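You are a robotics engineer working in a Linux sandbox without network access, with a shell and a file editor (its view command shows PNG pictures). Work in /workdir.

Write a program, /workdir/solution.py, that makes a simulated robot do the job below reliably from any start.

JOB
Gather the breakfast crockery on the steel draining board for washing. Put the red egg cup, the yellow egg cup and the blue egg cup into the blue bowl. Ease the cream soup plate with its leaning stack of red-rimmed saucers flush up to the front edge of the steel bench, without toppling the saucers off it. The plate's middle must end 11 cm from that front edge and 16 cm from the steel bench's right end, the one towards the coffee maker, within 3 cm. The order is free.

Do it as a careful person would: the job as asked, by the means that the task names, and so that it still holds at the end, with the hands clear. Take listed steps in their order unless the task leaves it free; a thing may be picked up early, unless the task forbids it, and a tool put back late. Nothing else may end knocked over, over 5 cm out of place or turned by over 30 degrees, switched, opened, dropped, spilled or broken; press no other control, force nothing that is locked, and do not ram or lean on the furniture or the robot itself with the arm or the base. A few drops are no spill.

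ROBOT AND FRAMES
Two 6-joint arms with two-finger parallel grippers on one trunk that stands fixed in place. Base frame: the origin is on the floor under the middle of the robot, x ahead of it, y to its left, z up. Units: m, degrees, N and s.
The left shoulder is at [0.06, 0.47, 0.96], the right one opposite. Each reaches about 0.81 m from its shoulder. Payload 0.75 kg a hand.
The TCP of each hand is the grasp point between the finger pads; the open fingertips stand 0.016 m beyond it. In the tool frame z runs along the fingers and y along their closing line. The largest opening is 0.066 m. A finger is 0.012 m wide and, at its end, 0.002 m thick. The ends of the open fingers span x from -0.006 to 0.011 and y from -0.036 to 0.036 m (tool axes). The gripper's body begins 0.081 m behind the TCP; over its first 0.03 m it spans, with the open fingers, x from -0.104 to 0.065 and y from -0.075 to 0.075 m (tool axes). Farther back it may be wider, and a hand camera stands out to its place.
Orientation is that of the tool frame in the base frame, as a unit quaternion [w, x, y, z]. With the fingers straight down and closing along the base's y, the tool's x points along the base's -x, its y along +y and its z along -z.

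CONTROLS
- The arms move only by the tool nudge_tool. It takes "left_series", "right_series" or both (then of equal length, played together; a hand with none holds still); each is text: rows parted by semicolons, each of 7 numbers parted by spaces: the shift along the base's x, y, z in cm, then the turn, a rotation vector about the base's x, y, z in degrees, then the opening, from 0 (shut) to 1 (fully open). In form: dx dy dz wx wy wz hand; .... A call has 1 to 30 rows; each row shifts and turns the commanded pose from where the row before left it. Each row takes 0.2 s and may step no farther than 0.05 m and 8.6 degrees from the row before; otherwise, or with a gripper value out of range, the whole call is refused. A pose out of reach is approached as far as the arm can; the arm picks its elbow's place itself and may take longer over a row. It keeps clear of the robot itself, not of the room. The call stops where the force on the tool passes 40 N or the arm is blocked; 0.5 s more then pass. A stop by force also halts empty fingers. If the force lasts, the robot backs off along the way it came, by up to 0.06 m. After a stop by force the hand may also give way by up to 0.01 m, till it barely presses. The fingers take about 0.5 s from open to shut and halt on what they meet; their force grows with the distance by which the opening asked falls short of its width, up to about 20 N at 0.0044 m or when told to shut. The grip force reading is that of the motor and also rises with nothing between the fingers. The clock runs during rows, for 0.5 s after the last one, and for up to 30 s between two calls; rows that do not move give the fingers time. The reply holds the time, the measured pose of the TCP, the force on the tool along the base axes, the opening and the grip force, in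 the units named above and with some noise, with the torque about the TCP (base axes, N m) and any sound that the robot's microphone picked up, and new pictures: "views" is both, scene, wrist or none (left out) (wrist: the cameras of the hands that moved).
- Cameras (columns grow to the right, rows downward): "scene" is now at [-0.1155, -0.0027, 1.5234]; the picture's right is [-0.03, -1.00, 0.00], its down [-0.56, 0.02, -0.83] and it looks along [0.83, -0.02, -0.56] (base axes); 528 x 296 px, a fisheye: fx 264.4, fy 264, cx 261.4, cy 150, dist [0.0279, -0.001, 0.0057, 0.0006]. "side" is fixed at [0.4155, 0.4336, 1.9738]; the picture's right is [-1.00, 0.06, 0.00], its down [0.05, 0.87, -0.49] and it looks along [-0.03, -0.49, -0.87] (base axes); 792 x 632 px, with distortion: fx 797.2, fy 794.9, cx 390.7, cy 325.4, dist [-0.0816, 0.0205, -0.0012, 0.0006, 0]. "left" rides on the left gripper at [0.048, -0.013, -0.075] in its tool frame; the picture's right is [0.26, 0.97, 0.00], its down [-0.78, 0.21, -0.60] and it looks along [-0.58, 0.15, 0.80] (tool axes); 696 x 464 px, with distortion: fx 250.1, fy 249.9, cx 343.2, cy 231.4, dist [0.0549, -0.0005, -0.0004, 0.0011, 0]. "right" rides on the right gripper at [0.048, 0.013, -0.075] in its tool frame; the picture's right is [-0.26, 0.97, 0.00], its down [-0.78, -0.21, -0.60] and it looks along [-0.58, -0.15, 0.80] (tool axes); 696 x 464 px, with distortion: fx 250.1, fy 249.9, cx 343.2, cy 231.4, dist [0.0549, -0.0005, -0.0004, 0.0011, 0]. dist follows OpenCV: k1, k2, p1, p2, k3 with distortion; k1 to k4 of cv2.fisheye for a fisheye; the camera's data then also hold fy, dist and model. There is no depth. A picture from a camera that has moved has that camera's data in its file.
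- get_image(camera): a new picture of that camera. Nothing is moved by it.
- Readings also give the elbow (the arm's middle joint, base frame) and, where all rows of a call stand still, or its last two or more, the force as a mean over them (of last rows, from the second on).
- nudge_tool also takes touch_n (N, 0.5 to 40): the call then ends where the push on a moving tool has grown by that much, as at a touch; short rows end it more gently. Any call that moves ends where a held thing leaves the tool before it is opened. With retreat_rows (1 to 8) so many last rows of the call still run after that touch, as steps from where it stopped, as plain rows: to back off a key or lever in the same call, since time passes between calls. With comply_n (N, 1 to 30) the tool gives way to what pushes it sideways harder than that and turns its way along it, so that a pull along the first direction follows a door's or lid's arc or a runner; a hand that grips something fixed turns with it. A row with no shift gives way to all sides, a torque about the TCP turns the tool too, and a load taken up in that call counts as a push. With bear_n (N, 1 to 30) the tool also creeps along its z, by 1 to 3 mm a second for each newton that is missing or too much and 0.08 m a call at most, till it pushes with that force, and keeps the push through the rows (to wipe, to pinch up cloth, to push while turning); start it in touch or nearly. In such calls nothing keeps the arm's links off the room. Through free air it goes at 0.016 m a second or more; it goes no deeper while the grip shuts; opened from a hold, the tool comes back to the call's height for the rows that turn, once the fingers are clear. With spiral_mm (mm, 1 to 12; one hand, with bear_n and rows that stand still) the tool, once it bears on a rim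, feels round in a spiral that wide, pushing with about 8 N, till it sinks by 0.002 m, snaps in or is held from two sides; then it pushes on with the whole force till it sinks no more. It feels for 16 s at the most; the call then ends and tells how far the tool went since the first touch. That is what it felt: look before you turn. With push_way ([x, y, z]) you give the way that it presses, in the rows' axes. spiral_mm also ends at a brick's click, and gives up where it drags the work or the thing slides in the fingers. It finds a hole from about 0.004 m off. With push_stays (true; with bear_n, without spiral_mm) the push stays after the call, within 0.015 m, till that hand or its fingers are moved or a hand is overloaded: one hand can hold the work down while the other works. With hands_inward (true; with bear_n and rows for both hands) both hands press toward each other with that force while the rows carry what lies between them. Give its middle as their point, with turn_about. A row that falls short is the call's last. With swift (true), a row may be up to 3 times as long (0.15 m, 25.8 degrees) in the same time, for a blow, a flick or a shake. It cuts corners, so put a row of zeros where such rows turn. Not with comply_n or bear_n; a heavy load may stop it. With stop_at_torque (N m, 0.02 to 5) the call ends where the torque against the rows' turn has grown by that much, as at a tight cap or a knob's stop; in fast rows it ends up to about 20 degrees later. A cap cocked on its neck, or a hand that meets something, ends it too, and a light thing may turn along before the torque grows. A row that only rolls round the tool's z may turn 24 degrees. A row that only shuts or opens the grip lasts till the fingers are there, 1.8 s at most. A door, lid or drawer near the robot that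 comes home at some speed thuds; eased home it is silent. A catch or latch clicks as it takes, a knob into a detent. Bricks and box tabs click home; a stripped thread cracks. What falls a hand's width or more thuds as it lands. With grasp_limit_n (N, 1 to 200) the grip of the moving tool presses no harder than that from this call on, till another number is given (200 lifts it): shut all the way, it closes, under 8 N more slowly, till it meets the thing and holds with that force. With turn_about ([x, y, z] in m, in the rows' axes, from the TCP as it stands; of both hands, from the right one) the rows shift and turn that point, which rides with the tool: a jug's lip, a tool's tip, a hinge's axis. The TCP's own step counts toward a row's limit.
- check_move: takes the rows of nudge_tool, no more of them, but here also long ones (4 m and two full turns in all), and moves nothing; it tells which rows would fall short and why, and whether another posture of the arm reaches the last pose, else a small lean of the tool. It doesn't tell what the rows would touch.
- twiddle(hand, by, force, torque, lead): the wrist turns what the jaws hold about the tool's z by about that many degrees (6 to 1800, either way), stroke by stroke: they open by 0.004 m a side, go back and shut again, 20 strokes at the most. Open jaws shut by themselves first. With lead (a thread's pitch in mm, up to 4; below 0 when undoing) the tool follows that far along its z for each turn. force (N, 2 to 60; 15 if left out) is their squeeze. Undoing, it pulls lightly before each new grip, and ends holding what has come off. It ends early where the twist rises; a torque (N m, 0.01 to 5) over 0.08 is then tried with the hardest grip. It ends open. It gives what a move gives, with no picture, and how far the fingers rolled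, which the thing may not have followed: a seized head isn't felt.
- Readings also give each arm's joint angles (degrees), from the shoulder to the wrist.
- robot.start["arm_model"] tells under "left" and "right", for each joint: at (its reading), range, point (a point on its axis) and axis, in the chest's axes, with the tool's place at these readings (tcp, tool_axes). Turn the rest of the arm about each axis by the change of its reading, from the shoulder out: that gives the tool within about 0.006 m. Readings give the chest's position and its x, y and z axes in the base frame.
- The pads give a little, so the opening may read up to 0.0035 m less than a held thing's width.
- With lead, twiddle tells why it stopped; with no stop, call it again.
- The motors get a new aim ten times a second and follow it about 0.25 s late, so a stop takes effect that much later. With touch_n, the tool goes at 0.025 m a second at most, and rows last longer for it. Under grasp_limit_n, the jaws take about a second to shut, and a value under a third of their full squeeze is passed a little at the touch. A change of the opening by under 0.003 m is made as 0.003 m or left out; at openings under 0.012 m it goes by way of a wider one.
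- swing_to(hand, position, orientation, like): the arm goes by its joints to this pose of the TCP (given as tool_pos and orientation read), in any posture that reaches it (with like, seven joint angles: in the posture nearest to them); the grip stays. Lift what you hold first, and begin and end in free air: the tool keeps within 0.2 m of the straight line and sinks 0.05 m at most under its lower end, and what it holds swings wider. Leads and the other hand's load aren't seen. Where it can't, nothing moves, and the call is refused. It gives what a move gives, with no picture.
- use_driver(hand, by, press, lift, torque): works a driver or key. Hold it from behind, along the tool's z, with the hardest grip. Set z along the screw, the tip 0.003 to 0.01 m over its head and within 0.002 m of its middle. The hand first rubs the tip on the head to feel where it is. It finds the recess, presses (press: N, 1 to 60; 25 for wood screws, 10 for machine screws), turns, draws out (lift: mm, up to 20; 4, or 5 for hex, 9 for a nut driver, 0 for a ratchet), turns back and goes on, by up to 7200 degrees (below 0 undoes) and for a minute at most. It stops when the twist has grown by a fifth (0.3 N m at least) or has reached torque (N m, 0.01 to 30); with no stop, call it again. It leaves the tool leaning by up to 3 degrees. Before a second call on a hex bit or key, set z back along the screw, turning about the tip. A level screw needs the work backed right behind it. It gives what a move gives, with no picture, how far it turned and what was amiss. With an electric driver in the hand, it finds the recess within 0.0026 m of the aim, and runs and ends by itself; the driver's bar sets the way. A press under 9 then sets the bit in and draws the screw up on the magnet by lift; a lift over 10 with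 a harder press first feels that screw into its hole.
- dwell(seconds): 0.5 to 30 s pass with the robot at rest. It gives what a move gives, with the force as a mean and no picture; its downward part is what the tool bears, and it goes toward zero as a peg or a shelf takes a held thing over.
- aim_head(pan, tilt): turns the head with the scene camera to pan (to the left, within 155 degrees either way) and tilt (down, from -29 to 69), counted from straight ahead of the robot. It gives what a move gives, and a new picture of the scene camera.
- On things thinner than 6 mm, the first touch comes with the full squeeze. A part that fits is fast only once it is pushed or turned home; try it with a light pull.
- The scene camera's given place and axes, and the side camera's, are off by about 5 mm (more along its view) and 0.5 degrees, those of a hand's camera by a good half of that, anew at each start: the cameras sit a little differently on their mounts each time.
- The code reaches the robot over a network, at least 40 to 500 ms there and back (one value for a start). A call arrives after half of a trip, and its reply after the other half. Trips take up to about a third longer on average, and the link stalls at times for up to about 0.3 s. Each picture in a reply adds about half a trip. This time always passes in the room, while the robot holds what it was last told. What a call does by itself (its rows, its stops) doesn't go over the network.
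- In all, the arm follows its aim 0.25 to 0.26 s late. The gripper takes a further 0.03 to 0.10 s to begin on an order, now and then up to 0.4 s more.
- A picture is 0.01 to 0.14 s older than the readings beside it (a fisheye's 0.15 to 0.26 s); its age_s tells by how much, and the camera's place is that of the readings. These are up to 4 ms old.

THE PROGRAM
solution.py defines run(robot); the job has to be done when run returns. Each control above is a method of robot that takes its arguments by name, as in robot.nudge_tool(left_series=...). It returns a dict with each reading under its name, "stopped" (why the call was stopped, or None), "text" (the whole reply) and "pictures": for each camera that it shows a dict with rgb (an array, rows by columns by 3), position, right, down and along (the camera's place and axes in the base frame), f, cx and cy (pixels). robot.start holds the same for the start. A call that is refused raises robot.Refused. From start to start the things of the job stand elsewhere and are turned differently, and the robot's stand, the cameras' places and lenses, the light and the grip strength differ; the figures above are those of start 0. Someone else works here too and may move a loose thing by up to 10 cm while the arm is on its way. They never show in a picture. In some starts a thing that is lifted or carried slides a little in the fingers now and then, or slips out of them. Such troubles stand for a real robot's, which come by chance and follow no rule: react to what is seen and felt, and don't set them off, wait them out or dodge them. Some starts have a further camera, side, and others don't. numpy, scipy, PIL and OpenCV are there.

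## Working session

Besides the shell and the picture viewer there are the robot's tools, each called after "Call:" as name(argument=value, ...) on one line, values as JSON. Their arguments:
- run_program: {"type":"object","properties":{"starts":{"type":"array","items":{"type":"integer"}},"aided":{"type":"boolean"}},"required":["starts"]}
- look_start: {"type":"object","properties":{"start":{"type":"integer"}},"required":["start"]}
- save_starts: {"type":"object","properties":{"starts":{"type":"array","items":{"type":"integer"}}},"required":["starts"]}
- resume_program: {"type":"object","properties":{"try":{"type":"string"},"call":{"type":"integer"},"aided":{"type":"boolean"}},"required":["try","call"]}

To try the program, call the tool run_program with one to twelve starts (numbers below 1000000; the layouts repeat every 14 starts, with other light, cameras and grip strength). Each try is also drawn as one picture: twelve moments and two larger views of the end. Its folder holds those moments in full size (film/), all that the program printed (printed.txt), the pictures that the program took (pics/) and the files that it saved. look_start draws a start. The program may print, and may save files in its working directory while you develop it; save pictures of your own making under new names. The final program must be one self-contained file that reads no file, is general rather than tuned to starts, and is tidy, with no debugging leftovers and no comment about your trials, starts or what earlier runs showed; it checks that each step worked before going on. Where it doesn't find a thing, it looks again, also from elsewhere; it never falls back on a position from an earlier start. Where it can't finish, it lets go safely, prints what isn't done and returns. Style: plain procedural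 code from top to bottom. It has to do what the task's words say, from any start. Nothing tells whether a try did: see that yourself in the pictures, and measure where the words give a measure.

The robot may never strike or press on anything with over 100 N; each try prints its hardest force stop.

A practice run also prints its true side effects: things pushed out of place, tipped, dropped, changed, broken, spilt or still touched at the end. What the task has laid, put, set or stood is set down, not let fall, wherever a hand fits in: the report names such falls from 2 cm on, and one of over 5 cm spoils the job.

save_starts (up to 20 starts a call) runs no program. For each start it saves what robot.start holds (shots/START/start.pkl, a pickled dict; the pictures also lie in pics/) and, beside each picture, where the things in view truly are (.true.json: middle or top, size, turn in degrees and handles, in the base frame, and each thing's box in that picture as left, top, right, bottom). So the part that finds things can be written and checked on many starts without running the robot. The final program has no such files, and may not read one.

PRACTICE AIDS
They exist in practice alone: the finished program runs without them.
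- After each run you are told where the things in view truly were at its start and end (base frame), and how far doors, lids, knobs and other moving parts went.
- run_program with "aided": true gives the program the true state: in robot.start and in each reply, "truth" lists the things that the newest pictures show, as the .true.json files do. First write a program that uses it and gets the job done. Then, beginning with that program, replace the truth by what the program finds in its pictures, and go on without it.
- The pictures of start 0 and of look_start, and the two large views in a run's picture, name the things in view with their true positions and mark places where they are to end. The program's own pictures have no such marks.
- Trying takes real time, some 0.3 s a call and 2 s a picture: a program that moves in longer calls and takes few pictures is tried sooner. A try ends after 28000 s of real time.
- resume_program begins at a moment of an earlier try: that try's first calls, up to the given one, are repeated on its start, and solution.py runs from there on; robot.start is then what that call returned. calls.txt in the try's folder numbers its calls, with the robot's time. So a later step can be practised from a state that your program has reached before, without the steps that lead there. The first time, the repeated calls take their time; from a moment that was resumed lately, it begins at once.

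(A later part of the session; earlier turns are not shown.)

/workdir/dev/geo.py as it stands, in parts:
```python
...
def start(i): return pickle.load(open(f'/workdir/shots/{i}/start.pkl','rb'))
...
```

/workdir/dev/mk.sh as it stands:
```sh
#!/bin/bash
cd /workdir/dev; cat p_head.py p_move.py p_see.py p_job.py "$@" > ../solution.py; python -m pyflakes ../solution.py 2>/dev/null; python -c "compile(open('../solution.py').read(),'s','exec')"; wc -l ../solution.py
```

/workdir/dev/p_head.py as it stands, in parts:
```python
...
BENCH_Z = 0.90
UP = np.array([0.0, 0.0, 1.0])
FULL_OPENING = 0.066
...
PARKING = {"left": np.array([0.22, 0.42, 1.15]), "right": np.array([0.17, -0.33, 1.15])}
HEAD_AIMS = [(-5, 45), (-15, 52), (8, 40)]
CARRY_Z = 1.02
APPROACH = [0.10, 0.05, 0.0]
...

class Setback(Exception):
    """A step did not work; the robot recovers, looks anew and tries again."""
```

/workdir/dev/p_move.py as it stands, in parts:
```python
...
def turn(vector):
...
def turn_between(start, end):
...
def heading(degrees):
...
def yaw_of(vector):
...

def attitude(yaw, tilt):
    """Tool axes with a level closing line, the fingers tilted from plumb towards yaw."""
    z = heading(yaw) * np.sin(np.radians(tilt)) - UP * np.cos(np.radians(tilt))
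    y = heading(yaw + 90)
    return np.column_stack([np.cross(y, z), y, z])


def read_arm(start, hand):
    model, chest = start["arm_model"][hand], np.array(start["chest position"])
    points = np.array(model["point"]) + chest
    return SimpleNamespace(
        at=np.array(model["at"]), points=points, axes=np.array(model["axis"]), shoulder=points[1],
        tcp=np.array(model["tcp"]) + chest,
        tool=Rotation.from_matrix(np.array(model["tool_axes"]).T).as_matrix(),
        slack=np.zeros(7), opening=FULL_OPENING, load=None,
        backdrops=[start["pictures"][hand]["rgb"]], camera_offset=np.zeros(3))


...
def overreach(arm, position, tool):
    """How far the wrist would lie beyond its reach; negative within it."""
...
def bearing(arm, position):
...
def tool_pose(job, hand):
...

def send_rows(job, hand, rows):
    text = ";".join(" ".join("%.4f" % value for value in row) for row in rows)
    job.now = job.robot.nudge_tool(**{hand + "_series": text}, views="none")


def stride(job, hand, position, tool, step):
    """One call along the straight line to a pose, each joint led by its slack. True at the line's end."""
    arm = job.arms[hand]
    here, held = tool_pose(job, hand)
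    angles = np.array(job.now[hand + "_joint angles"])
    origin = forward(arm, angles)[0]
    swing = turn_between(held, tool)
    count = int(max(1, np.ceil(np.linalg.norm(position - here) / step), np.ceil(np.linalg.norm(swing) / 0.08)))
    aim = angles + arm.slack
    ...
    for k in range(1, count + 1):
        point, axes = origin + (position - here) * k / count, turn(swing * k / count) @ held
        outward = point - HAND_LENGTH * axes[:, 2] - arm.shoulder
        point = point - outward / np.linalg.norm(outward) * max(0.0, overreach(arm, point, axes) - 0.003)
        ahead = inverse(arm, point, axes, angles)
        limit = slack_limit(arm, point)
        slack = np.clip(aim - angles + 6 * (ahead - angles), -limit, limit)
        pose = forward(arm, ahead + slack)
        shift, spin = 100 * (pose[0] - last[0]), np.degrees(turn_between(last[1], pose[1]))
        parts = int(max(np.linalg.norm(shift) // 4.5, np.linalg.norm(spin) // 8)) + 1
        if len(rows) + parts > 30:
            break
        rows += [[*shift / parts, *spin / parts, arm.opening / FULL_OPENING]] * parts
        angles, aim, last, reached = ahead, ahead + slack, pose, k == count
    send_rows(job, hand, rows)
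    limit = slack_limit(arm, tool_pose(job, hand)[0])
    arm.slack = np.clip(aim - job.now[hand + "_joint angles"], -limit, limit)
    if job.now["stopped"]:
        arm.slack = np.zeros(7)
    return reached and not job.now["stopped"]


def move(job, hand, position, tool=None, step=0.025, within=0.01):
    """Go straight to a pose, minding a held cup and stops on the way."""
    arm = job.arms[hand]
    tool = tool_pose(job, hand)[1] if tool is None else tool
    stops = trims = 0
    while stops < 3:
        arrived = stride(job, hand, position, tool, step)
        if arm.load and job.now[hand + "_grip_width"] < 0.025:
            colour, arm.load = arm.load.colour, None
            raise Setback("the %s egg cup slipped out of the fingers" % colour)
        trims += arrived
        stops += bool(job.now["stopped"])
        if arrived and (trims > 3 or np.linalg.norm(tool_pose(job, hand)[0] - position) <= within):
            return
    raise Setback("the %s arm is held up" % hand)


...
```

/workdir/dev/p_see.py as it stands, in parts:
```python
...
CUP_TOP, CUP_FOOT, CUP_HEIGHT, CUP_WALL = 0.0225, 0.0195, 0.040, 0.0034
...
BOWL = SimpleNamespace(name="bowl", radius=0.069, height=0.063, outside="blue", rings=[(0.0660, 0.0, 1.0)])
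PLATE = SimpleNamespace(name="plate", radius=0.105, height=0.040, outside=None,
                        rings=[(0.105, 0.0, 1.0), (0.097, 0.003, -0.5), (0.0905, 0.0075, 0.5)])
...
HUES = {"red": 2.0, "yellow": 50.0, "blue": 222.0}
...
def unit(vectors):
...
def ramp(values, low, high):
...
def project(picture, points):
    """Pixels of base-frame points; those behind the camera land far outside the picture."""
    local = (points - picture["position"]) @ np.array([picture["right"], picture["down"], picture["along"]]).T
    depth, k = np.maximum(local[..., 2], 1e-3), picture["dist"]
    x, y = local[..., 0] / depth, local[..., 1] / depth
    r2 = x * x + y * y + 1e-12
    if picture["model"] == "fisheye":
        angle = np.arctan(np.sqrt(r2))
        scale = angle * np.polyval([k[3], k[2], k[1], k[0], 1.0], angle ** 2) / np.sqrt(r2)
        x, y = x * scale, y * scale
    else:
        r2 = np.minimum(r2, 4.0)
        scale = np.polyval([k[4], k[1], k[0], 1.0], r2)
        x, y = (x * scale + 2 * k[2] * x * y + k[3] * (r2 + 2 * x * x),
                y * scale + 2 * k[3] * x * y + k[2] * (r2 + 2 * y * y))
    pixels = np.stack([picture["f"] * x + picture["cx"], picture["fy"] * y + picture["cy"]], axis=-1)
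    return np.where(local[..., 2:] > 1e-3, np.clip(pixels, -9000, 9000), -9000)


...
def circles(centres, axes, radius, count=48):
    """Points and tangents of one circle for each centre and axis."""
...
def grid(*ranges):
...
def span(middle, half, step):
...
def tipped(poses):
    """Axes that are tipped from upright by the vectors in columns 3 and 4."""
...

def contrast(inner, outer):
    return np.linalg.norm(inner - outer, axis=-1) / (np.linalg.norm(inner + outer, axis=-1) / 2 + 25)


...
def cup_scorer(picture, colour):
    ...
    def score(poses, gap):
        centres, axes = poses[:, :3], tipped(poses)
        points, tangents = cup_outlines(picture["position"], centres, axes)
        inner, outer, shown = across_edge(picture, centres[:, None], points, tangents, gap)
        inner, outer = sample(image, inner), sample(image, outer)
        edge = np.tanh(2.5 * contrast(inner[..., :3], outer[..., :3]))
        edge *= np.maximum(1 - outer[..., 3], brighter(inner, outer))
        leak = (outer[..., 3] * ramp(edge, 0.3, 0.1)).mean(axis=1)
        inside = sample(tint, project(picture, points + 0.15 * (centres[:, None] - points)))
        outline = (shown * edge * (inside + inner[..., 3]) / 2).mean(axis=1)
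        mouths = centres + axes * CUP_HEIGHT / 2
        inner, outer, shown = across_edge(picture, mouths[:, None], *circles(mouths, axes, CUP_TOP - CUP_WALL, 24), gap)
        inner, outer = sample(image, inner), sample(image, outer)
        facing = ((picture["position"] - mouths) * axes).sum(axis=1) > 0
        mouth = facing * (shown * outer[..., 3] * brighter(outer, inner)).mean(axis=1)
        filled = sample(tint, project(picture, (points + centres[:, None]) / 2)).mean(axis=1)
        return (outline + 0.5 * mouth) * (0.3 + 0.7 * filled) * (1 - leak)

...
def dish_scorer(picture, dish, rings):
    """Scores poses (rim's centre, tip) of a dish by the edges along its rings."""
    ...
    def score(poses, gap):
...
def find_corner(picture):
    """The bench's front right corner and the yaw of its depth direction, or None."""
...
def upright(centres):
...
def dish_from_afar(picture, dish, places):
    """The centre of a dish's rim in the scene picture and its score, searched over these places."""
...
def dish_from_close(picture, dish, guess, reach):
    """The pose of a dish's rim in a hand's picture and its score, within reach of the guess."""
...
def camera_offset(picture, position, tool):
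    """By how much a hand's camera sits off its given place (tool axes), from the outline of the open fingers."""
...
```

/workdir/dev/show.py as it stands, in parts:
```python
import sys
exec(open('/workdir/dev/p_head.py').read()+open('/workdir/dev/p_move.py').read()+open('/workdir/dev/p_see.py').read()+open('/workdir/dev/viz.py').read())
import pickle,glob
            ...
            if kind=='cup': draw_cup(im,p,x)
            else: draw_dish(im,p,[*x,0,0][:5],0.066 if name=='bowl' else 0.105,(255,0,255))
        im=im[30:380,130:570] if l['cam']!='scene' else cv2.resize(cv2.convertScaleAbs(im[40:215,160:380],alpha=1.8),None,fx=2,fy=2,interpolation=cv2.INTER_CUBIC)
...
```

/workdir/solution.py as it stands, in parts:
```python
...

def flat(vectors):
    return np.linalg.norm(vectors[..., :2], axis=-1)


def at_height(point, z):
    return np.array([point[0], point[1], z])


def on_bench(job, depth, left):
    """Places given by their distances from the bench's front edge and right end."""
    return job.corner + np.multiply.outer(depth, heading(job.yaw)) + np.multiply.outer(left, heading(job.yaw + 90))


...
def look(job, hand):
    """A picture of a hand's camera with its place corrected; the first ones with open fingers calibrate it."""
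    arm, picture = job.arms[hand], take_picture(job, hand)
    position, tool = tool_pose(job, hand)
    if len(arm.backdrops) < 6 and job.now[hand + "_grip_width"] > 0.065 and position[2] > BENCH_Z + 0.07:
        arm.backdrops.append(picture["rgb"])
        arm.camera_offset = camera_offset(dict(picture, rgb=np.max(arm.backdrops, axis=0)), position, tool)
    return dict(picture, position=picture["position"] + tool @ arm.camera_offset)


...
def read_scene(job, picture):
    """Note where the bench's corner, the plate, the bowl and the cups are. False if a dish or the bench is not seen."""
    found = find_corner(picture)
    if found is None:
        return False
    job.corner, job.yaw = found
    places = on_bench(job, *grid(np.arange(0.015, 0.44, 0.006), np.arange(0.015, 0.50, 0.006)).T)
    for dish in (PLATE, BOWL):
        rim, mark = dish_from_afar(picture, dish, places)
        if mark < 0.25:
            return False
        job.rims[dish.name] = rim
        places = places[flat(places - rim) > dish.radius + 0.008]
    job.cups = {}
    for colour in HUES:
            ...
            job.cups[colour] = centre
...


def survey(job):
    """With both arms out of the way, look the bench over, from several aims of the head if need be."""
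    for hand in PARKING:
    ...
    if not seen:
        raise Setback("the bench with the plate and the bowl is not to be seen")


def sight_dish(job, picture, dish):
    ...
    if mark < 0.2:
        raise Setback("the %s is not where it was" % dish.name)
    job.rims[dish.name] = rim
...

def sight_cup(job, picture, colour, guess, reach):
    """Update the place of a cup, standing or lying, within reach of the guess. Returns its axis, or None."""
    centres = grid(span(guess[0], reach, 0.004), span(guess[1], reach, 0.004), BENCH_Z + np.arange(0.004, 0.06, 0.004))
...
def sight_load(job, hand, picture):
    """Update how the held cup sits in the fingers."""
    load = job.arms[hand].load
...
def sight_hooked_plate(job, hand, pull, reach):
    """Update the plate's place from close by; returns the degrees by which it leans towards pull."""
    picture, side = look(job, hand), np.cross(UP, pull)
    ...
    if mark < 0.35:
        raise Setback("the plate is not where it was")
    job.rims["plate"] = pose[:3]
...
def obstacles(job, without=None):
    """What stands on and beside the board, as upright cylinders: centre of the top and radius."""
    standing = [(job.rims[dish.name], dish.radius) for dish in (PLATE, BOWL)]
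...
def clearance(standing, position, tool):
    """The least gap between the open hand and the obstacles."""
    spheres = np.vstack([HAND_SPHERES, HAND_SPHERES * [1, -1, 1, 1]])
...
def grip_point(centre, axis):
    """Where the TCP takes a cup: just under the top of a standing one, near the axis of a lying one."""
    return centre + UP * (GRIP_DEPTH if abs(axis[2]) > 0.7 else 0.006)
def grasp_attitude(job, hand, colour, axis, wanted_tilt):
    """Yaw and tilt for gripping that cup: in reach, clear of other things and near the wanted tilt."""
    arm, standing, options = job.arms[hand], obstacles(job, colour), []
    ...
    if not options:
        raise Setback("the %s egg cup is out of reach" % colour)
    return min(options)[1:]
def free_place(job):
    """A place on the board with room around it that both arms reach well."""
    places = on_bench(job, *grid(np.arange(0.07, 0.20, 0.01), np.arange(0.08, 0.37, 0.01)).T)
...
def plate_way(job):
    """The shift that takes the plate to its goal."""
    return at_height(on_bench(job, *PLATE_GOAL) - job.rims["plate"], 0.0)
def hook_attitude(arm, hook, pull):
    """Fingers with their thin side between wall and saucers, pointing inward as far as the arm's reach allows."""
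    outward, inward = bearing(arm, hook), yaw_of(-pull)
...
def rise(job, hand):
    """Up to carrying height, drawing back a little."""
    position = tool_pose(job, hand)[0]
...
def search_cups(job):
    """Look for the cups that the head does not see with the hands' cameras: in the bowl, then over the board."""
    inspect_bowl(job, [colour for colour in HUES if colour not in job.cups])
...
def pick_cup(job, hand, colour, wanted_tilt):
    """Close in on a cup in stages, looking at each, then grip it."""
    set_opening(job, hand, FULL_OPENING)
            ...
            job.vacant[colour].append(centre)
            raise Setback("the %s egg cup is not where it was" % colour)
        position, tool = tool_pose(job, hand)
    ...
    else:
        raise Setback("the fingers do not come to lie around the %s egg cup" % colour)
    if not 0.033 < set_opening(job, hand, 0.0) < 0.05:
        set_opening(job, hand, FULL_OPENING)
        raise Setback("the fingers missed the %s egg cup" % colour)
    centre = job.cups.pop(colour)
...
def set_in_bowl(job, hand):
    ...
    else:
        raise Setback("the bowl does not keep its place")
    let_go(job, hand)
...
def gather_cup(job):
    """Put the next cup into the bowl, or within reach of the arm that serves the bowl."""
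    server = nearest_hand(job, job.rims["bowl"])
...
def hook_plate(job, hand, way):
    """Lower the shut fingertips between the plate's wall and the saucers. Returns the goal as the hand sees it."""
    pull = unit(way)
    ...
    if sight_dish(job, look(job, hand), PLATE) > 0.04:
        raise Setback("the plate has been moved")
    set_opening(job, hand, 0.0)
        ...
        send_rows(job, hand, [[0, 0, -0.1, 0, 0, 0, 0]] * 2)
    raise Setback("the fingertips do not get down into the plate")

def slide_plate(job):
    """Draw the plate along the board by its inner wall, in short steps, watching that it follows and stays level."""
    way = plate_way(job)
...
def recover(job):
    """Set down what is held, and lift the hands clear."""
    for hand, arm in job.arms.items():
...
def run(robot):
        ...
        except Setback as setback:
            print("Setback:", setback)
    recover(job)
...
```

```bash
cd /workdir/dev; cp -r /workdir/dev /workdir/dev_bak2
python - <<'E'
import re
h=open('p_head.py').read()
a=h.index('CARRY_Z ='); b=h.index('\n\n\nclass Setback')
h=h[:a]+'''CARRY_Z = 1.025
APPROACH = [0.10, 0.05, 0.0]
GRIP_DEPTH, FINGERTIP = 0.016, 0.016
PICKING_REACH = 0.675
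BOWL_WALL = ([0.0, 0.033, 0.046, 0.057, 0.063, 0.066], [0.057, 0.057, 0.043, 0.029, 0.015, 0.0])
COFFEE_MAKER = (0.20, -0.22, 0.17)
# One half of the open hand as spheres in tool axes (centre, radius): a finger, the camera and the body.
HALF_HAND = np.vstack([np.linspace([0.000, 0.034, 0.012, 0.005], [0.008, 0.046, -0.052, 0.019], 9),
                       [0.053, 0.014, -0.082, 0.020], [0.015, 0.060, -0.095, 0.020]])
PLATE_GOAL, PLATE_TOLERANCE, PLATE_FOOT = (0.11, 0.16), 0.015, 0.053
HOOK_RADIUS, HOOK_DEPTH, HOOK_TILT = 0.068, 0.012, 22
SEARCH_PLACES = [(0.10, 0.33), (0.10, 0.12), (0.26, 0.30), (0.24, 0.16)]
ROUNDS, SEARCHES = 16, 4'''+h[b:]
open('p_head.py','w').write(h)

m=open('p_move.py').read()
m=m.replace('''def attitude(yaw, tilt):''','''def flat(vectors):
    return np.linalg.norm(vectors[..., :2], axis=-1)


def at_height(point, z):
    return np.array([point[0], point[1], z])


def attitude(yaw, tilt):''')
m=m.replace("camera_offset=np.zeros(3))","camera_offset=np.zeros(3), skew=np.zeros(3))")
a=m.index('def send_rows'); b=m.index('def stride')
m=m[:a]+'''def send_rows(job, hand, rows):
    """Play rows of a shift (m) and a turn (degrees), minding that a held cup stays in the fingers."""
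    arm = job.arms[hand]
    rows = [[*100 * shift, *spin, arm.opening / FULL_OPENING] for shift, spin in rows]
    text = ";".join(" ".join("%.4f" % value for value in row) for row in rows)
    job.now = job.robot.nudge_tool(**{hand + "_series": text}, views="none")
    if arm.load and job.now[hand + "_grip_width"] < 0.025:
        colour, arm.load = arm.load.colour, None
        raise Setback("the %s egg cup slipped out of the fingers" % colour)


'''+m[b:]
m=m.replace('''        shift, spin = 100 * (pose[0] - last[0]), np.degrees(turn_between(last[1], pose[1]))
        parts = int(max(np.linalg.norm(shift) // 4.5, np.linalg.norm(spin) // 8)) + 1''','''        shift, spin = pose[0] - last[0], np.degrees(turn_between(last[1], pose[1]))
        parts = int(max(np.linalg.norm(shift) // 0.045, np.linalg.norm(spin) // 8)) + 1''')
m=m.replace("rows += [[*shift / parts, *spin / parts, arm.opening / FULL_OPENING]] * parts","rows += [(shift / parts, spin / parts)] * parts")
a=m.index('def move(')
m=m[:a]+'''def move(job, hand, position, tool=None, step=0.025, trims=2):
    """Go straight to a pose, going on after a stop and trimming up to so many times where the hand ends far off."""
    tool, stops = tool_pose(job, hand)[1] if tool is None else tool, 0
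    while stops < 3:
        if stride(job, hand, position, tool, step):
            miss = tool_pose(job, hand)[0] - position
            if trims == 0 or (flat(miss) < 0.01 and -0.013 < miss[2] < 0.02):
                return
            trims -= 1
        stops += bool(job.now["stopped"])
    raise Setback("the %s arm is held up" % hand)


def lower(job, hand, position, tool):
    """Come down on a pose, the last centimetre in short steps that end where something bears the hand up."""
    move(job, hand, at_height(position, min(tool_pose(job, hand)[0][2], position[2] + 0.01)), tool, 0.008, trims=0)
    height, lag = tool_pose(job, hand)[0][2], 0.0
    while height > position[2] + 0.0015 and lag < 0.006:
        drop = min(0.005, height - position[2])
        send_rows(job, hand, [(-drop / 2 * UP, STILL)] * 2)
        lag += drop - height + tool_pose(job, hand)[0][2]
        height = tool_pose(job, hand)[0][2]
    if lag > 0.003:
        send_rows(job, hand, [(lag * UP, STILL)])


def set_opening(job, hand, width):
    """Open or shut the fingers; returns the width at which they end."""
    if width != job.arms[hand].opening:
        job.arms[hand].opening = width
        send_rows(job, hand, [(STILL, STILL)] * 4)
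    return job.now[hand + "_grip_width"]
'''
open('p_move.py','w').write(m)
h=open('p_head.py').read().replace("UP = np.array([0.0, 0.0, 1.0])","UP, STILL = np.array([0.0, 0.0, 1.0]), np.zeros(3)")
open('p_head.py','w').write(h)

s=open('p_see.py').read()
s=s.replace("leak = (outer[..., 3] * ramp(edge, 0.3, 0.1)).mean(axis=1)","leak = (shown * outer[..., 3] * ramp(edge, 0.3, 0.1)).mean(axis=1)")
s=s.replace('''def contrast(inner, outer):''','''def axis_of(pose):
    return tipped(pose[None])[0]


def tip_of(axis):
    return np.arccos(np.clip(axis[2], -1, 1)) * unit(axis[:2])


def contrast(inner, outer):''')
open('p_see.py','w').write(s)
E
cat > p_job.py <<'E'


# ---------------------------------------------------------------- finding things

def on_bench(job, depth, left):
    """Places given by their distances from the bench's front edge and right end."""
    return job.corner + np.multiply.outer(depth, heading(job.yaw)) + np.multiply.outer(left, heading(job.yaw + 90))


def take_picture(job, camera):
    return job.robot.get_image(camera=camera)["pictures"][camera]


def look(job, hand):
    """A picture of a hand's camera with its place corrected; the first ones with open fingers calibrate it."""
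    arm, picture = job.arms[hand], take_picture(job, hand)
    position, tool = tool_pose(job, hand)
    if len(arm.backdrops) < 6 and job.now[hand + "_grip_width"] > 0.065 and position[2] > BENCH_Z + 0.07:
        arm.backdrops.append(picture["rgb"])
        arm.camera_offset = camera_offset(dict(picture, rgb=np.max(arm.backdrops, axis=0)), position, tool)
    skew = turn(tool @ arm.skew)
    return dict(picture, position=position + skew @ (picture["position"] + tool @ arm.camera_offset - position),
                **{name: skew @ picture[name] for name in ("right", "down", "along")})


def true_up(job, hand, axis):
    """Take the little that a standing thing seems to lean as an error of the hand's read orientation."""
    if flat(axis) < 0.14 and axis[2] > 0:
        job.arms[hand].skew = job.arms[hand].skew + 0.6 * np.cross(axis, UP) @ tool_pose(job, hand)[1]


def missing_cups(job):
    return [colour for colour in HUES if colour not in job.cups and colour not in job.gathered]


def read_scene(job, picture):
    """Note where the bench's corner, the plate, the bowl and the cups are. False if a dish or the bench is not seen."""
    found = find_corner(picture)
    if found is None:
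        return False
    job.corner, job.yaw = found
    places = on_bench(job, *grid(np.arange(0.015, 0.44, 0.006), np.arange(0.015, 0.50, 0.006)).T)
    for dish in (PLATE, BOWL):
        rim, mark = dish_from_afar(picture, dish, places)
        if mark < 0.25:
            return False
        job.rims[dish.name] = rim
        places = places[flat(places - rim) > dish.radius + 0.008]
    job.cups = {}
    for colour in HUES:
        vacant = np.any([flat(places - place) < 0.03 for place in job.vacant[colour]] + [flat(places) < 0], axis=0)
        centre, mark = cup_from_afar(picture, colour, places[~vacant])
        if mark > (0.55 if colour in job.gathered else 0.3):
            job.cups[colour] = centre
            job.gathered.discard(colour)
    return True


def survey(job):
    """With both arms out of the way, look the bench over, from several aims of the head if need be."""
    for hand in PARKING:
        park(job, hand)
    seen = False
    for pan, tilt in HEAD_AIMS:
        job.now = job.robot.aim_head(pan=pan, tilt=tilt)
        seen = read_scene(job, take_picture(job, "scene")) or seen
        if seen and not missing_cups(job):
            break
    if not seen:
        raise Setback("the bench with the plate and the bowl is not to be seen")


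def fit_dish(job, picture, dish):
    """The pose of a dish's rim and its score, looked for where it was and, failing that, farther around."""
    guess = at_height(job.rims[dish.name], BENCH_Z + dish.height)
    fit = dish_from_close(picture, dish, guess, 0.036)
    return fit if fit[1] > 0.45 else max(fit, dish_from_close(picture, dish, guess, 0.13), key=lambda fit: fit[1])


def sight_dish(job, picture, dish):
    """Update the place of a dish from a hand's picture; returns how far off it was, and its axis."""
    pose, mark = fit_dish(job, picture, dish)
    if mark < 0.2:
        raise Setback("the %s is not where it was" % dish.name)
    off, job.rims[dish.name] = flat(pose[:3] - job.rims[dish.name]), pose[:3]
    return off, axis_of(pose)


def find_cup(job, picture, colour, guess, reach):
    """Update the place of a cup, standing or lying, within reach of the guess. Returns its axis, or None."""
    centres = grid(span(guess[0], reach, 0.004), span(guess[1], reach, 0.004), BENCH_Z + np.arange(0.004, 0.06, 0.004))
    on_plate = flat(centres - job.rims["plate"]) < PLATE.radius - 0.01
    centres = centres[np.where(on_plate, centres[:, 2] > BENCH_Z + 0.026, centres[:, 2] < BENCH_Z + 0.038)]
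    centres = centres[flat(centres - job.rims["bowl"]) > BOWL.radius - 0.01]
    pose, mark = cup_from_close(picture, colour, centres, [(0.0, 0.0)])
    if mark < 0.7:
        lying = cup_from_close(picture, colour, centres, [tip_of(heading(yaw)) for yaw in range(0, 360, 30)])
        pose, mark = lying if lying[1] > mark + 0.05 else (pose, mark)
    if mark < 0.4 or flat(pose[:3] - job.rims["bowl"]) < BOWL.radius - 0.02:
        return None
    job.cups[colour] = pose[:3]
    return axis_of(pose)


def follow_cup(picture, colour, centre, axis):
    """The pose of a cup that is expected to have about this centre and axis, and its score."""
    return cup_from_close(picture, colour, centre + grid(*[span(0, 0.016, 0.004)] * 3),
                          tip_of(axis) + grid(*[span(0, 0.3, 0.3)] * 2))


def sight_cup(job, picture, colour, axis):
    """Update the place of a cup that was just seen with this axis. Returns its axis, or None."""
    pose, mark = follow_cup(picture, colour, job.cups[colour], axis)
    if mark < 0.45:
        return find_cup(job, picture, colour, job.cups[colour], 0.128)
    job.cups[colour] = pose[:3]
    return axis_of(pose)


def sight_load(job, hand, picture):
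    """Update how the held cup sits in the fingers."""
    load = job.arms[hand].load
    position, tool = tool_pose(job, hand)
    pose, mark = follow_cup(picture, load.colour, position + tool @ load.centre, tool @ load.axis)
    if mark > 0.35:
        load.centre, load.axis = (pose[:3] - position) @ tool, axis_of(pose) @ tool


def sight_hooked_plate(job, hand, pull, reach):
    """Update the plate's place from close by; returns the degrees by which it leans towards pull."""
    picture, side = look(job, hand), np.cross(UP, pull)
    pivot = PLATE_FOOT * pull - PLATE.height * UP
    shifts = grid(span(0, reach, 0.003), span(0, reach, 0.003), [0.0])
    seeds = [upright(job.rims["plate"] + pivot - turn(lean * side) @ pivot + shifts) + [0, 0, 0, *lean * pull[:2]]
             for lean in np.radians(np.arange(-6, 24, 3))]
    pose, mark = best_fit(dish_scorer(picture, PLATE, PLATE.rings), np.vstack(seeds),
                          [0.0015, 0.0015, 0.001, 0.015, 0.015], [5, 4, 3, 3, 2, 2, 2])
    if mark < 0.35:
        raise Setback("the plate is not where it was")
    job.rims["plate"] = pose[:3]
    return np.degrees(pose[3:] @ pull[:2])


# ---------------------------------------------------------------- planning

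def nearest_hand(job, point):
    return min(job.arms, key=lambda hand: flat(point - job.arms[hand].shoulder))


def easy_tilt(arm, point, ahead=0.0, spare=0.035):
    """The least tilt with which the fingers point at that point from so far off, with some reach to spare."""
    for tilt in range(15, 45, 5):
        tool = attitude(bearing(arm, point), tilt)
        if overreach(arm, point - ahead * tool[:, 2], tool) < -spare:
            return tilt
    return 45


def obstacles(job, without=None):
    """What stands on and beside the board, as upright cylinders: centre of the top and radius."""
    standing = [(job.rims[dish.name], dish.radius) for dish in (PLATE, BOWL)]
    standing += [(centre + CUP_HEIGHT / 2 * UP, CUP_TOP) for colour, centre in job.cups.items() if colour != without]
    return standing + [(on_bench(job, *COFFEE_MAKER[:2]) + UP, COFFEE_MAKER[2])]


def hand_spheres(tool):
    """Centres (from the TCP, base axes) and radii of the spheres that make up the open hand."""
    spheres = np.vstack([HALF_HAND, HALF_HAND * [1, -1, 1, 1]])
    return spheres[:, :3] @ tool.T, spheres[:, 3]


def load_outline(load, tool):
    """Points round the foot and the mouth of the held cup (from the TCP, base axes)."""
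    centre, axis = (tool @ load.centre)[None], (tool @ load.axis)[None]
    return np.vstack([circles(centre + along * CUP_HEIGHT * axis, axis, radius, 20)[0][0]
                      for along, radius in ((-0.5, CUP_FOOT), (0.5, CUP_TOP))])


def clearance(standing, position, tool):
    """The least gap between the open hand and the obstacles."""
    centres, radii = hand_spheres(tool)
    return min((np.maximum(flat(position + centres - top) - radius, position[2] + centres[:, 2] - top[2]) - radii).min()
               for top, radius in standing)


def grip_point(centre, axis):
    """Where the TCP takes a cup: just under the top of a standing one, near the axis of a lying one."""
    return centre + UP * (GRIP_DEPTH if abs(axis[2]) > 0.7 else 0.006)


def grasp_attitude(job, hand, colour, axis, wanted_tilt):
    """Yaw and tilt for gripping that cup: in reach, clear of other things and near the wanted tilt."""
    arm, standing, options = job.arms[hand], obstacles(job, colour), []
    grip = grip_point(job.cups[colour], axis)
    straight = bearing(arm, grip)
    yaws = span(straight, 60, 10) if abs(axis[2]) > 0.7 else yaw_of(axis) + np.arange(0, 360, 90)
    for yaw in yaws:
        aside = abs((yaw - straight + 180) % 360 - 180)
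        for tilt in range(0, 50, 5):
            tool = attitude(yaw, tilt)
            stretch = overreach(arm, grip, tool)
            if stretch < -0.008 and aside < 100:
                lengthwise = abs(axis @ tool[:, 1]) > 0.7
                cost = (abs(tilt - wanted_tilt) / 10 + aside / 30 + 3 * lengthwise + 60 * max(0.0, stretch + 0.035)
                        + 500 * max(0.0, 0.012 - clearance(standing, grip, tool)))
                options.append((cost, yaw, tilt))
    if not options:
        raise Setback("the %s egg cup is out of reach" % colour)
    return min(options)[1:]


def free_place(job):
    """A place on the board with room around it that both arms reach well."""
    places = on_bench(job, *grid(np.arange(0.07, 0.20, 0.01), np.arange(0.08, 0.37, 0.01)).T)
    room = np.min([flat(places - top) - radius for top, radius in obstacles(job)], axis=0)
    reach = np.max([flat(places - arm.shoulder) for arm in job.arms.values()], axis=0)
    return places[np.argmax(4 * np.minimum(room, 0.08) - reach)]


def heights_over_bowl(offsets, centres, radii):
    """For each offset from the rim's centre, the least height at which a body of spheres is clear of the bowl."""
    rings, distances = np.arange(0.0, BOWL.radius + 0.001, 0.001), np.arange(0.0, 0.1, 0.001)
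    wall, heights = -np.interp(rings, *BOWL_WALL), []
    for centre, radius in zip(centres, radii):
        bulge = radius ** 2 - (distances[:, None] - rings) ** 2
        profile = np.where(bulge > 0, wall + np.sqrt(np.abs(bulge)), -BOWL.height).max(axis=1)
        heights.append(np.interp(flat(offsets + centre), distances, profile) - centre[2])
    return np.max(heights, axis=0)


def spot_in_bowl(job, hand, yaw, tilt):
    """Cost and TCP position of the best spot to let go at: deep in the bowl, beside the cups in it or leaving room."""
    arm, rim, tool = job.arms[hand], job.rims["bowl"], attitude(yaw, tilt)
    spots = grid(span(0, 0.044, 0.002), span(0, 0.044, 0.002), [0.0])
    spots = spots[flat(spots) < 0.043]
    if len(job.filling):
        crowding = 3 * np.maximum(CUP_TOP + 0.003 - flat(spots[:, None] - job.filling).min(axis=1), 0)
    else:
        crowding = 2 * flat(spots - 0.017 * heading(bearing(arm, rim) + 25))
    centre, outline = tool @ arm.load.centre, load_outline(arm.load, tool)
    offsets = (spots - centre) * [1, 1, 0]
    offsets[:, 2] = np.maximum(heights_over_bowl(offsets, outline, [0.002] * len(outline)),
                               heights_over_bowl(offsets, *hand_spheres(tool)))
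    stretch = overreach(arm, rim + offsets, tool)
    cost = (offsets[:, 2] + centre[2] + crowding + 0.0003 * abs(tilt - arm.load.tilt) + 0.0001 * abs(yaw - bearing(arm, rim))
            + 0.3 * np.maximum(stretch + 0.035, 0) + 5 * np.maximum(stretch + 0.005, 0))
    return cost.min(), rim + offsets[np.argmin(cost)]


def plate_way(job):
    """The shift that takes the plate to its goal."""
    return at_height(on_bench(job, *PLATE_GOAL) - job.rims["plate"], 0.0)


def hook_attitude(arm, hook, pull):
    """Fingers with their thin side between wall and saucers, pointing inward as far as the arm's reach allows."""
    outward, inward = bearing(arm, hook), yaw_of(-pull)
    roll = -np.pi / 2 if np.sin(np.radians(outward - inward)) > 0 else np.pi / 2
    for extra in np.radians(np.arange(0, 50, 5)):
        tool = turn(extra * heading(outward - 90)) @ attitude(inward, HOOK_TILT) @ turn(roll * UP)
        if overreach(arm, hook, tool) < -0.03:
            break
    return tool


# ---------------------------------------------------------------- handling the cups

def rise(job, hand):
    """Up to carrying height, drawing back a little."""
    position = tool_pose(job, hand)[0]
    if position[2] < CARRY_Z - 0.015:
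        back = heading(bearing(job.arms[hand], position))
        move(job, hand, position + (CARRY_Z - position[2]) * (UP - 0.2 * back), step=0.015)


def travel(job, hand, position, tool):
    rise(job, hand)
    move(job, hand, position, tool)


def park(job, hand):
    if np.linalg.norm(tool_pose(job, hand)[0] - PARKING[hand]) > 0.03:
        travel(job, hand, PARKING[hand], attitude(bearing(job.arms[hand], PARKING[hand]), 0))


def inspect_bowl(job):
    """Look straight down into the bowl, the hand rolled to bring its camera over it, and note what it holds."""
    rim = job.rims["bowl"]
    hand = nearest_hand(job, rim)
    arm = job.arms[hand]
    tool = attitude(bearing(arm, rim), easy_tilt(arm, rim, 0.115, 0.005))
    set_opening(job, hand, FULL_OPENING)
    travel(job, hand, rim - tool @ [0.012, 0.0, 0.115], tool)
    roll = 7.9 * tool_pose(job, hand)[1][:, 2]
    send_rows(job, hand, [(STILL, -roll)] * 20)
    picture = look(job, hand)
    move(job, hand, tool_pose(job, hand)[0], tool, trims=0)
    sight_dish(job, picture, BOWL)
    patches = {colour: patches_in_bowl(picture, colour, job.rims["bowl"]) for colour in HUES if colour not in job.cups}
    job.gathered |= {colour for colour, patch in patches.items() if len(patch) > 40}
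    job.filling = np.vstack([np.zeros((0, 3))] + [patches[colour] for colour in job.gathered])


def search_cups(job):
    """Look for the cups that the head does not see with the hands' cameras: in the bowl, then over the board."""
    inspect_bowl(job)
    for depth, left in SEARCH_PLACES:
        place = on_bench(job, depth, left)
        hand = nearest_hand(job, place)
        if missing_cups(job):
            park(job, "left" if hand == "right" else "right")
            tool = attitude(bearing(job.arms[hand], place), easy_tilt(job.arms[hand], place, 0.2))
            set_opening(job, hand, FULL_OPENING)
            travel(job, hand, place - tool @ [0.0, 0.0, 0.22], tool)
            picture = look(job, hand)
            for colour in missing_cups(job):
                find_cup(job, picture, colour, place, 0.2)
    for hand in PARKING:
        park(job, hand)


def pick_cup(job, hand, colour, wanted_tilt):
    """Close in on a cup in stages, looking at each, then grip it."""
    set_opening(job, hand, FULL_OPENING)
    stage, axis = 0, UP
    for _ in range(12):
        centre, planned = job.cups[colour], axis
        if stage < 2:
            yaw, tilt = grasp_attitude(job, hand, colour, axis, wanted_tilt)
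        slant = max(0.5, 0.9 * np.tan(np.radians(tilt)))
        target, tool = grip_point(centre, axis) + APPROACH[stage] * (UP - slant * heading(yaw)), attitude(yaw, tilt)
        if stage == 0:
            travel(job, hand, target, tool)
            axis = find_cup(job, look(job, hand), colour, centre, 0.128)
        else:
            move(job, hand, target, tool, step=0.012) if stage == 1 else lower(job, hand, target, tool)
            axis = sight_cup(job, look(job, hand), colour, axis)
        if axis is None:
            job.vacant[colour].append(centre)
            raise Setback("the %s egg cup is not where it was" % colour)
        position, tool = tool_pose(job, hand)
        miss = position - grip_point(job.cups[colour], axis)
        if stage < 2:
            true_up(job, hand, axis)
        elif abs(miss @ heading(yaw)) < 0.004 and abs(miss @ tool[:, 1]) < 0.006 and -0.009 < miss[2] < 0.004:
            break
        moved = flat(job.cups[colour] - centre) > (0.04 if stage == 0 else 0.015) or abs(planned @ axis) < 0.8
        stage = 0 if moved else 1 if stage == 2 and miss[2] < -0.009 else min(stage + 1, 2)
    else:
        raise Setback("the fingers do not come to lie around the %s egg cup" % colour)
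    if not 0.033 < set_opening(job, hand, 0.0) < 0.05:
        set_opening(job, hand, FULL_OPENING)
        raise Setback("the fingers missed the %s egg cup" % colour)
    job.arms[hand].load = SimpleNamespace(colour=colour, tilt=tilt, axis=axis @ tool,
                                          centre=(job.cups.pop(colour) - position) @ tool * [1, 0, 1])


def let_go(job, hand):
    job.arms[hand].load = None
    set_opening(job, hand, FULL_OPENING)
    rise(job, hand)


def set_on_bench(job, hand):
    """Set the held cup on a free place of the board, the fingers tilted as they picked it up."""
    arm, place = job.arms[hand], free_place(job)
    yaw = bearing(arm, place)
    tool = attitude(yaw, arm.load.tilt)
    travel(job, hand, at_height(place, CARRY_Z - 0.01) - 0.02 * heading(yaw), tool)
    sight_load(job, hand, look(job, hand))
    lower(job, hand, at_height(place, BENCH_Z - 0.002 - load_outline(arm.load, tool)[:, 2].min()), tool)
    let_go(job, hand)


def set_in_bowl(job, hand):
    """Carry the held cup over the bowl, lower it beside the others, let go and see that it is in."""
    arm, colour = job.arms[hand], job.arms[hand].load.colour
    for _ in range(4):
        rim = job.rims["bowl"]
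        yaw, tilt = bearing(arm, rim), easy_tilt(arm, rim)
        travel(job, hand, at_height(rim, CARRY_Z + 0.01) - 0.001 * (tilt + 10) * heading(yaw), attitude(yaw, tilt))
        if not sight_bowl_and_load(job, hand):
            continue
        yaw, tilt = min(grid(span(yaw, 30, 15), np.arange(15, 50, 5)), key=lambda pose: spot_in_bowl(job, hand, *pose)[0])
        target, tool = spot_in_bowl(job, hand, yaw, tilt)[1], attitude(yaw, tilt)
        move(job, hand, target + (CARRY_Z - target[2]) * (UP - 0.2 * heading(yaw)), tool, step=0.012)
        if not sight_bowl_and_load(job, hand):
            continue
        lower(job, hand, spot_in_bowl(job, hand, yaw, tilt)[1], tool)
        pose, mark = fit_dish(job, look(job, hand), BOWL)
        if mark < 0.45 or flat(pose[:3] - job.rims["bowl"]) < 0.025:
            break
        job.rims["bowl"] = pose[:3]
    else:
        raise Setback("the bowl does not keep its place")
    let_go(job, hand)
    inspect_bowl(job)
    if colour not in job.gathered:
        raise Setback("the %s egg cup is not to be seen in the bowl" % colour)


def sight_bowl_and_load(job, hand):
    """Update the bowl and the held cup from one picture. False if the bowl has changed its place."""
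    picture = look(job, hand)
    sight_load(job, hand, picture)
    off, axis = sight_dish(job, picture, BOWL)
    true_up(job, hand, axis)
    return off < 0.03


def gather_cup(job):
    """Put the next cup into the bowl, or within reach of the arm that serves the bowl."""
    server = nearest_hand(job, job.rims["bowl"])
    colour = min(job.cups, key=lambda name: flat(job.cups[name] - job.arms[server].shoulder))
    if flat(job.cups[colour] - job.arms[server].shoulder) < PICKING_REACH:
        pick_cup(job, server, colour, min(easy_tilt(job.arms[server], job.rims["bowl"]), 35))
        set_in_bowl(job, server)
    else:
        helper = nearest_hand(job, job.cups[colour])
        pick_cup(job, helper, colour, 20)
        set_on_bench(job, helper)


# ---------------------------------------------------------------- handling the plate

def fingertip(job, hand):
    position, tool = tool_pose(job, hand)
    return position + FINGERTIP * tool[:, 2]


def hook_plate(job, hand, way):
    """Lower the shut fingertips between the plate's wall and the saucers. Returns the goal as the hand sees it."""
    pull = unit(way)
    hook = job.rims["plate"] + HOOK_RADIUS * pull
    tool = hook_attitude(job.arms[hand], hook, pull)
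    set_opening(job, hand, FULL_OPENING)
    travel(job, hand, at_height(hook, CARRY_Z + 0.01) + 0.02 * pull, tool)
    for above, leeway in ((0.035, 0.04), (0.012, 0.015), (-HOOK_DEPTH, 0.012)):
        off, axis = sight_dish(job, look(job, hand), PLATE)
        if off > leeway:
            raise Setback("the plate has been moved")
        true_up(job, hand, axis)
        set_opening(job, hand, 0.0)
        hook = job.rims["plate"] + HOOK_RADIUS * pull
        lower(job, hand, hook + above * UP - FINGERTIP * tool[:, 2], tool)
    if fingertip(job, hand)[2] > hook[2] - HOOK_DEPTH + 0.004:
        raise Setback("the fingertips do not get down into the plate")
    return job.rims["plate"] + way


def slide_plate(job):
    """Draw the plate along the board by its inner wall, in short steps, watching that it follows and stays level."""
    way = plate_way(job)
    hand, pull = nearest_hand(job, job.rims["plate"] + way / 2), unit(way)
    goal = hook_plate(job, hand, way)
    tool, depth, bias = tool_pose(job, hand)[1], goal[2] - HOOK_DEPTH, -0.003
    level = sight_hooked_plate(job, hand, pull, 0.012)
    for count in range(25):
        rest = at_height(goal - job.rims["plate"], 0.0)
        if rest @ pull < 0.004:
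            break
        shift = unit(rest + 0.03 * pull) * min(0.008 + 0.004 * count, 0.02, rest @ pull)
        tip = at_height(fingertip(job, hand) + shift, depth + bias)
        move(job, hand, tip - FINGERTIP * tool[:, 2], tool, step=0.004, trims=0)
        job.rims["plate"] = job.rims["plate"] + shift
        lean = sight_hooked_plate(job, hand, pull, 0.018) - level
        if lean > 6 or flat(fingertip(job, hand) - job.rims["plate"]) > HOOK_RADIUS + 0.018:
            break
        bias = np.clip(bias + 0.6 * (depth - fingertip(job, hand)[2]), -0.009, 0.004)
    move(job, hand, tool_pose(job, hand)[0] + 0.03 * UP, step=0.006, trims=0)


# ---------------------------------------------------------------- the job

def recover(job):
    """Set down what is held, and lift the hands clear."""
    for hand, arm in job.arms.items():
        if arm.load:
            set_on_bench(job, hand)
        rise(job, hand)


def run(robot):
    job = SimpleNamespace(robot=robot, now=robot.start, arms={hand: read_arm(robot.start, hand) for hand in PARKING},
                          rims={}, cups={}, gathered=set(), filling=[], vacant={colour: [] for colour in HUES})
    searches, plate_placed = 0, False
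    for _ in range(ROUNDS):
        try:
            recover(job)
            survey(job)
            plate_placed = flat(plate_way(job)) < PLATE_TOLERANCE
            if missing_cups(job) and searches < SEARCHES:
                searches += 1
                search_cups(job)
            if job.cups:
                gather_cup(job)
            elif not plate_placed:
                slide_plate(job)
            else:
                break
        except Setback as setback:
            print("Setback:", setback)
    for _ in range(3):
        try:
            recover(job)
            for hand in PARKING:
                park(job, hand)
            break
        except Setback as setback:
            print("Setback:", setback)
    undone = ["the %s egg cup is not in the bowl" % colour for colour in HUES if colour not in job.gathered]
    undone += [] if plate_placed else ["the plate is not at the bench's front edge"]
    print("Not done: " + "; ".join(undone) if undone else "Done.")
E
cat > hook.py <<'E'


# ---- development hooks
import pickle as _pk
np.set_printoptions(precision=0, suppress=True, linewidth=200)
_LOG = []; _T = {}; _V = open('verbose.txt', 'w')
def _say(*a): print(*a, file=_V, flush=True)
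def _r(v): return (np.asarray(v, float) * 1000).round().astype(int)
def take_picture(job, camera):
    r = job.robot.get_image(camera=camera); p = r['pictures'][camera]
    _T['t'] = r.get('truth') or []; _T['n'] = len(_LOG)
    _LOG.append(dict(cam=camera, pic=p, truth=_T['t'], fits=[], now={k: v for k, v in job.now.items() if k not in ('truth', 'pictures', 'arm_model')}))
    _say('  look', _T['n'], camera, ' '.join('%s%s%s' % (t['name'][:3], _r(t['centre']), '/%d' % t['tilt'] if t.get('tilt') else '') for t in _T['t'] if t['name'] in ('egg cup', 'bowl', 'soup plate', 'saucer') ))
    return p
_look = look
def look(job, hand):
    o = job.arms[hand].camera_offset; p = _look(job, hand); _LOG[-1]['pic'] = p; _LOG[-1]['skew'] = job.arms[hand].skew
    if o is not job.arms[hand].camera_offset: _say('    camera', hand, _r(job.arms[hand].camera_offset), 'skew', np.degrees(job.arms[hand].skew))
    return p
def _near(name, c):
    ts = [np.array(t['centre']) for t in _T['t'] if t['name'] == name]
    return _r(c - min(ts, key=lambda t: np.linalg.norm(t - c))) if ts else ''
_cfc = cup_from_close
def cup_from_close(picture, colour, centres, tips):
    x, m = _cfc(picture, colour, centres, tips)
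    _LOG[-1]['fits'].append(('cup', colour, x, m))
    _say('    cup', colour, _r(x[:3]), np.degrees(x[3:]), '%.2f' % m, 'err', _near('egg cup', x[:3])); return x, m
_fd = fit_dish
def fit_dish(job, picture, dish):
    x, m = _fd(job, picture, dish)
    _LOG[-1]['fits'].append(('dish', dish.name, x, m))
    _say('    dish', dish.name, _r(x[:3]), np.degrees(x[3:]), '%.2f' % m, 'err', _near('bowl' if dish is BOWL else 'soup plate', x[:3] - UP * dish.height / 2)); return x, m
_pib = patches_in_bowl
def patches_in_bowl(picture, colour, rim):
    P = _pib(picture, colour, rim); _LOG[-1]['fits'].append(('cloud', colour, P + rim, 0))
    if len(P): _say('    patch', colour, len(P), _r(P.mean(axis=0)[:2]))
    return P
_bf = best_fit
def best_fit(*a):
    _T['fit'] = _bf(*a); return _T['fit']
_shp = sight_hooked_plate
def sight_hooked_plate(job, hand, pull, reach):
    lean = _shp(job, hand, pull, reach); d = fingertip(job, hand) - job.rims['plate']; _LOG[-1]['fits'].append(('dish', 'plate', *_T['fit']))
    _say('    hooked lean %.1f' % lean, _r(job.rims['plate']), 'mark %.2f' % _T['fit'][1], 'tip r%.1f z%.1f' % (1000 * flat(d), 1000 * d[2]), _r(fingertip(job, hand))); return lean
_cfa = cup_from_afar
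def cup_from_afar(picture, colour, places):
    x, m = _cfa(picture, colour, places); _T[colour] = round(float(m), 2); return x, m
_rs = read_scene
def read_scene(job, picture):
    ok = _rs(job, picture)
    _say('  scene', ok, _r(job.corner[:2]) if hasattr(job, 'corner') else None, {k: list(map(int, _r(v[:2]))) for k, v in {**job.rims, **job.cups}.items()}, [_T.get(c) for c in HUES], job.gathered, 'way', _r(plate_way(job)[:2]) if ok else ''); return ok
_st = stride
def stride(job, hand, position, tool, step):
    ok = _st(job, hand, position, tool, step); p, R = tool_pose(job, hand)
    _say('  %s t%.0f to' % (hand[0], job.now['time']), _r(position), 'tilt%.0f' % np.degrees(np.arccos(-tool[2, 2])), 'err', _r(p - position), 'F%.0f' % np.linalg.norm(job.now[hand + '_contact_force']), 'w%.1f' % (1000 * job.now[hand + '_grip_width']), job.now['stopped'] or '', job.now.get('sound') or '')
    if job.now['stopped']: print('STOP', hand, job.now['time'], job.now['stopped'])
    return ok
_lw = lower
def lower(job, hand, position, tool):
    _lw(job, hand, position, tool); arm = job.arms[hand]
    extra = '' if not arm.load else 'cup from rim %s aside %.0f' % (_r(position + tool @ arm.load.centre - job.rims['bowl']), (yaw_of(tool[:, 1]) - 90 - bearing(arm, position) + 180) % 360 - 180)
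    _say('  lowered t%.0f' % job.now['time'], _r(position), 'err', _r(tool_pose(job, hand)[0] - position), extra)
def _wrap(name):
    f = globals()[name]
    def g(*a, **k):
        _say(name, *[x for x in a[1:] if isinstance(x, (str, int))])
        try: return f(*a, **k)
        except Setback as e: _say('  !!', e); raise
    globals()[name] = g
for _n in ('pick_cup', 'set_in_bowl', 'set_on_bench', 'slide_plate', 'let_go', 'search_cups'): _wrap(_n)
_run = run
def run(robot):
    try: _run(robot)
    finally: _pk.dump(_LOG, open('log.pkl', 'wb'))
ROUNDS = 10
E
sed -i "s/            else: draw_dish/            elif kind=='cloud': dots(im,p,x[::2],dict(red=(255,255,0),yellow=(255,0,0),blue=(0,255,255))[name]) if len(x) else None\n            else: draw_dish/" show.py
./mk.sh hook.py
cat > t19.py <<'E'
exec(open('p_head.py').read()+open('p_move.py').read()+open('p_see.py').read()+open('p_job.py').read())
import pickle,time
np.set_printoptions(precision=0,suppress=True,linewidth=160)
st=pickle.load(open('../shots/0/start.pkl','rb')); arm=read_arm(st,'left')
for dist in (0.53,0.60,0.65,0.68,0.706):
    rim=at_height(arm.shoulder+dist*heading(-38),0.963); job=SimpleNamespace(arms={'left':arm},rims={'bowl':rim},filling=[])
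    t0=min(easy_tilt(arm,rim),35); tool=attitude(0,t0); arm.load=SimpleNamespace(tilt=t0,axis=UP@tool,centre=-0.016*UP@tool)
    print('dist',dist,'easy',easy_tilt(arm,rim),'inspect',easy_tilt(arm,rim,0.115,0.005))
    G=grid(span(0,0.06,0.003),span(0,0.06,0.003),[0.]); F=[]
    for n in range(3):
        t=time.time(); yaw,tilt=min(grid(span(-38,30,15),np.arange(15,50,5)),key=lambda p:spot_in_bowl(job,'left',*p)[0]); c,p=spot_in_bowl(job,'left',yaw,tilt); T=attitude(yaw,tilt)
        s=p+T@arm.load.centre-rim; o=load_outline(arm.load,T); rest=heights_over_bowl(((p-rim)*[1,1,0])[None],o,[0.001]*40)[0]
        print('  aside',yaw+38,'tilt',tilt,'rho %.0f ang %.0f z %.0f gap %.0f stretch %.0f t%.1f'%(1000*flat(s),yaw_of(s)+38,1000*s[2],1000*((p-rim)[2]-rest),1000*overreach(arm,p,T),time.time()-t))
        c=unit(s*[1,1,0])*(0.0135 if n==0 else 0.032); F.append(G[flat(G-c)<0.0225]); job.filling=np.vstack(F)
E
python t19.py
```

```text
1103 ../solution.py
dist 0.53 easy 15 inspect 15
  aside 0 tilt 15 rho 16 ang 24 z -31 gap 2 stretch -74 t0.3
  aside 0 tilt 15 rho 33 ang 193 z -12 gap 2 stretch -111 t0.7
  aside 0 tilt 15 rho 40 ang -89 z 1 gap 3 stretch -74 t1.1
dist 0.6 easy 20 inspect 20
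  aside 0 tilt 25 rho 16 ang 24 z -31 gap 2 stretch -44 t0.3
  aside 0 tilt 20 rho 33 ang 193 z -12 gap 2 stretch -64 t0.6
  aside 0 tilt 25 rho 40 ang -89 z 1 gap 3 stretch -46 t1.0
dist 0.65 easy 35 inspect 25
  aside 0 tilt 35 rho 16 ang 24 z -31 gap 2 stretch -29 t0.3
  aside 0 tilt 35 rho 33 ang 193 z -12 gap 2 stretch -69 t0.6
  aside 0 tilt 35 rho 38 ang -91 z -2 gap 4 stretch -34 t1.0
dist 0.68 easy 45 inspect 30
  aside 0 tilt 40 rho 16 ang 24 z -28 gap 5 stretch -17 t0.2
  aside 0 tilt 35 rho 33 ang 193 z -12 gap 2 stretch -40 t0.6
  aside 0 tilt 45 rho 40 ang -89 z 1 gap 3 stretch -38 t1.1
dist 0.706 easy 45 inspect 35
  aside 0 tilt 45 rho 16 ang 24 z -22 gap 10 stretch -7 t0.2
  aside 0 tilt 40 rho 33 ang 193 z -12 gap 2 stretch -33 t0.6
  aside 0 tilt 45 rho 38 ang -91 z -2 gap 4 stretch -16 t1.0
```

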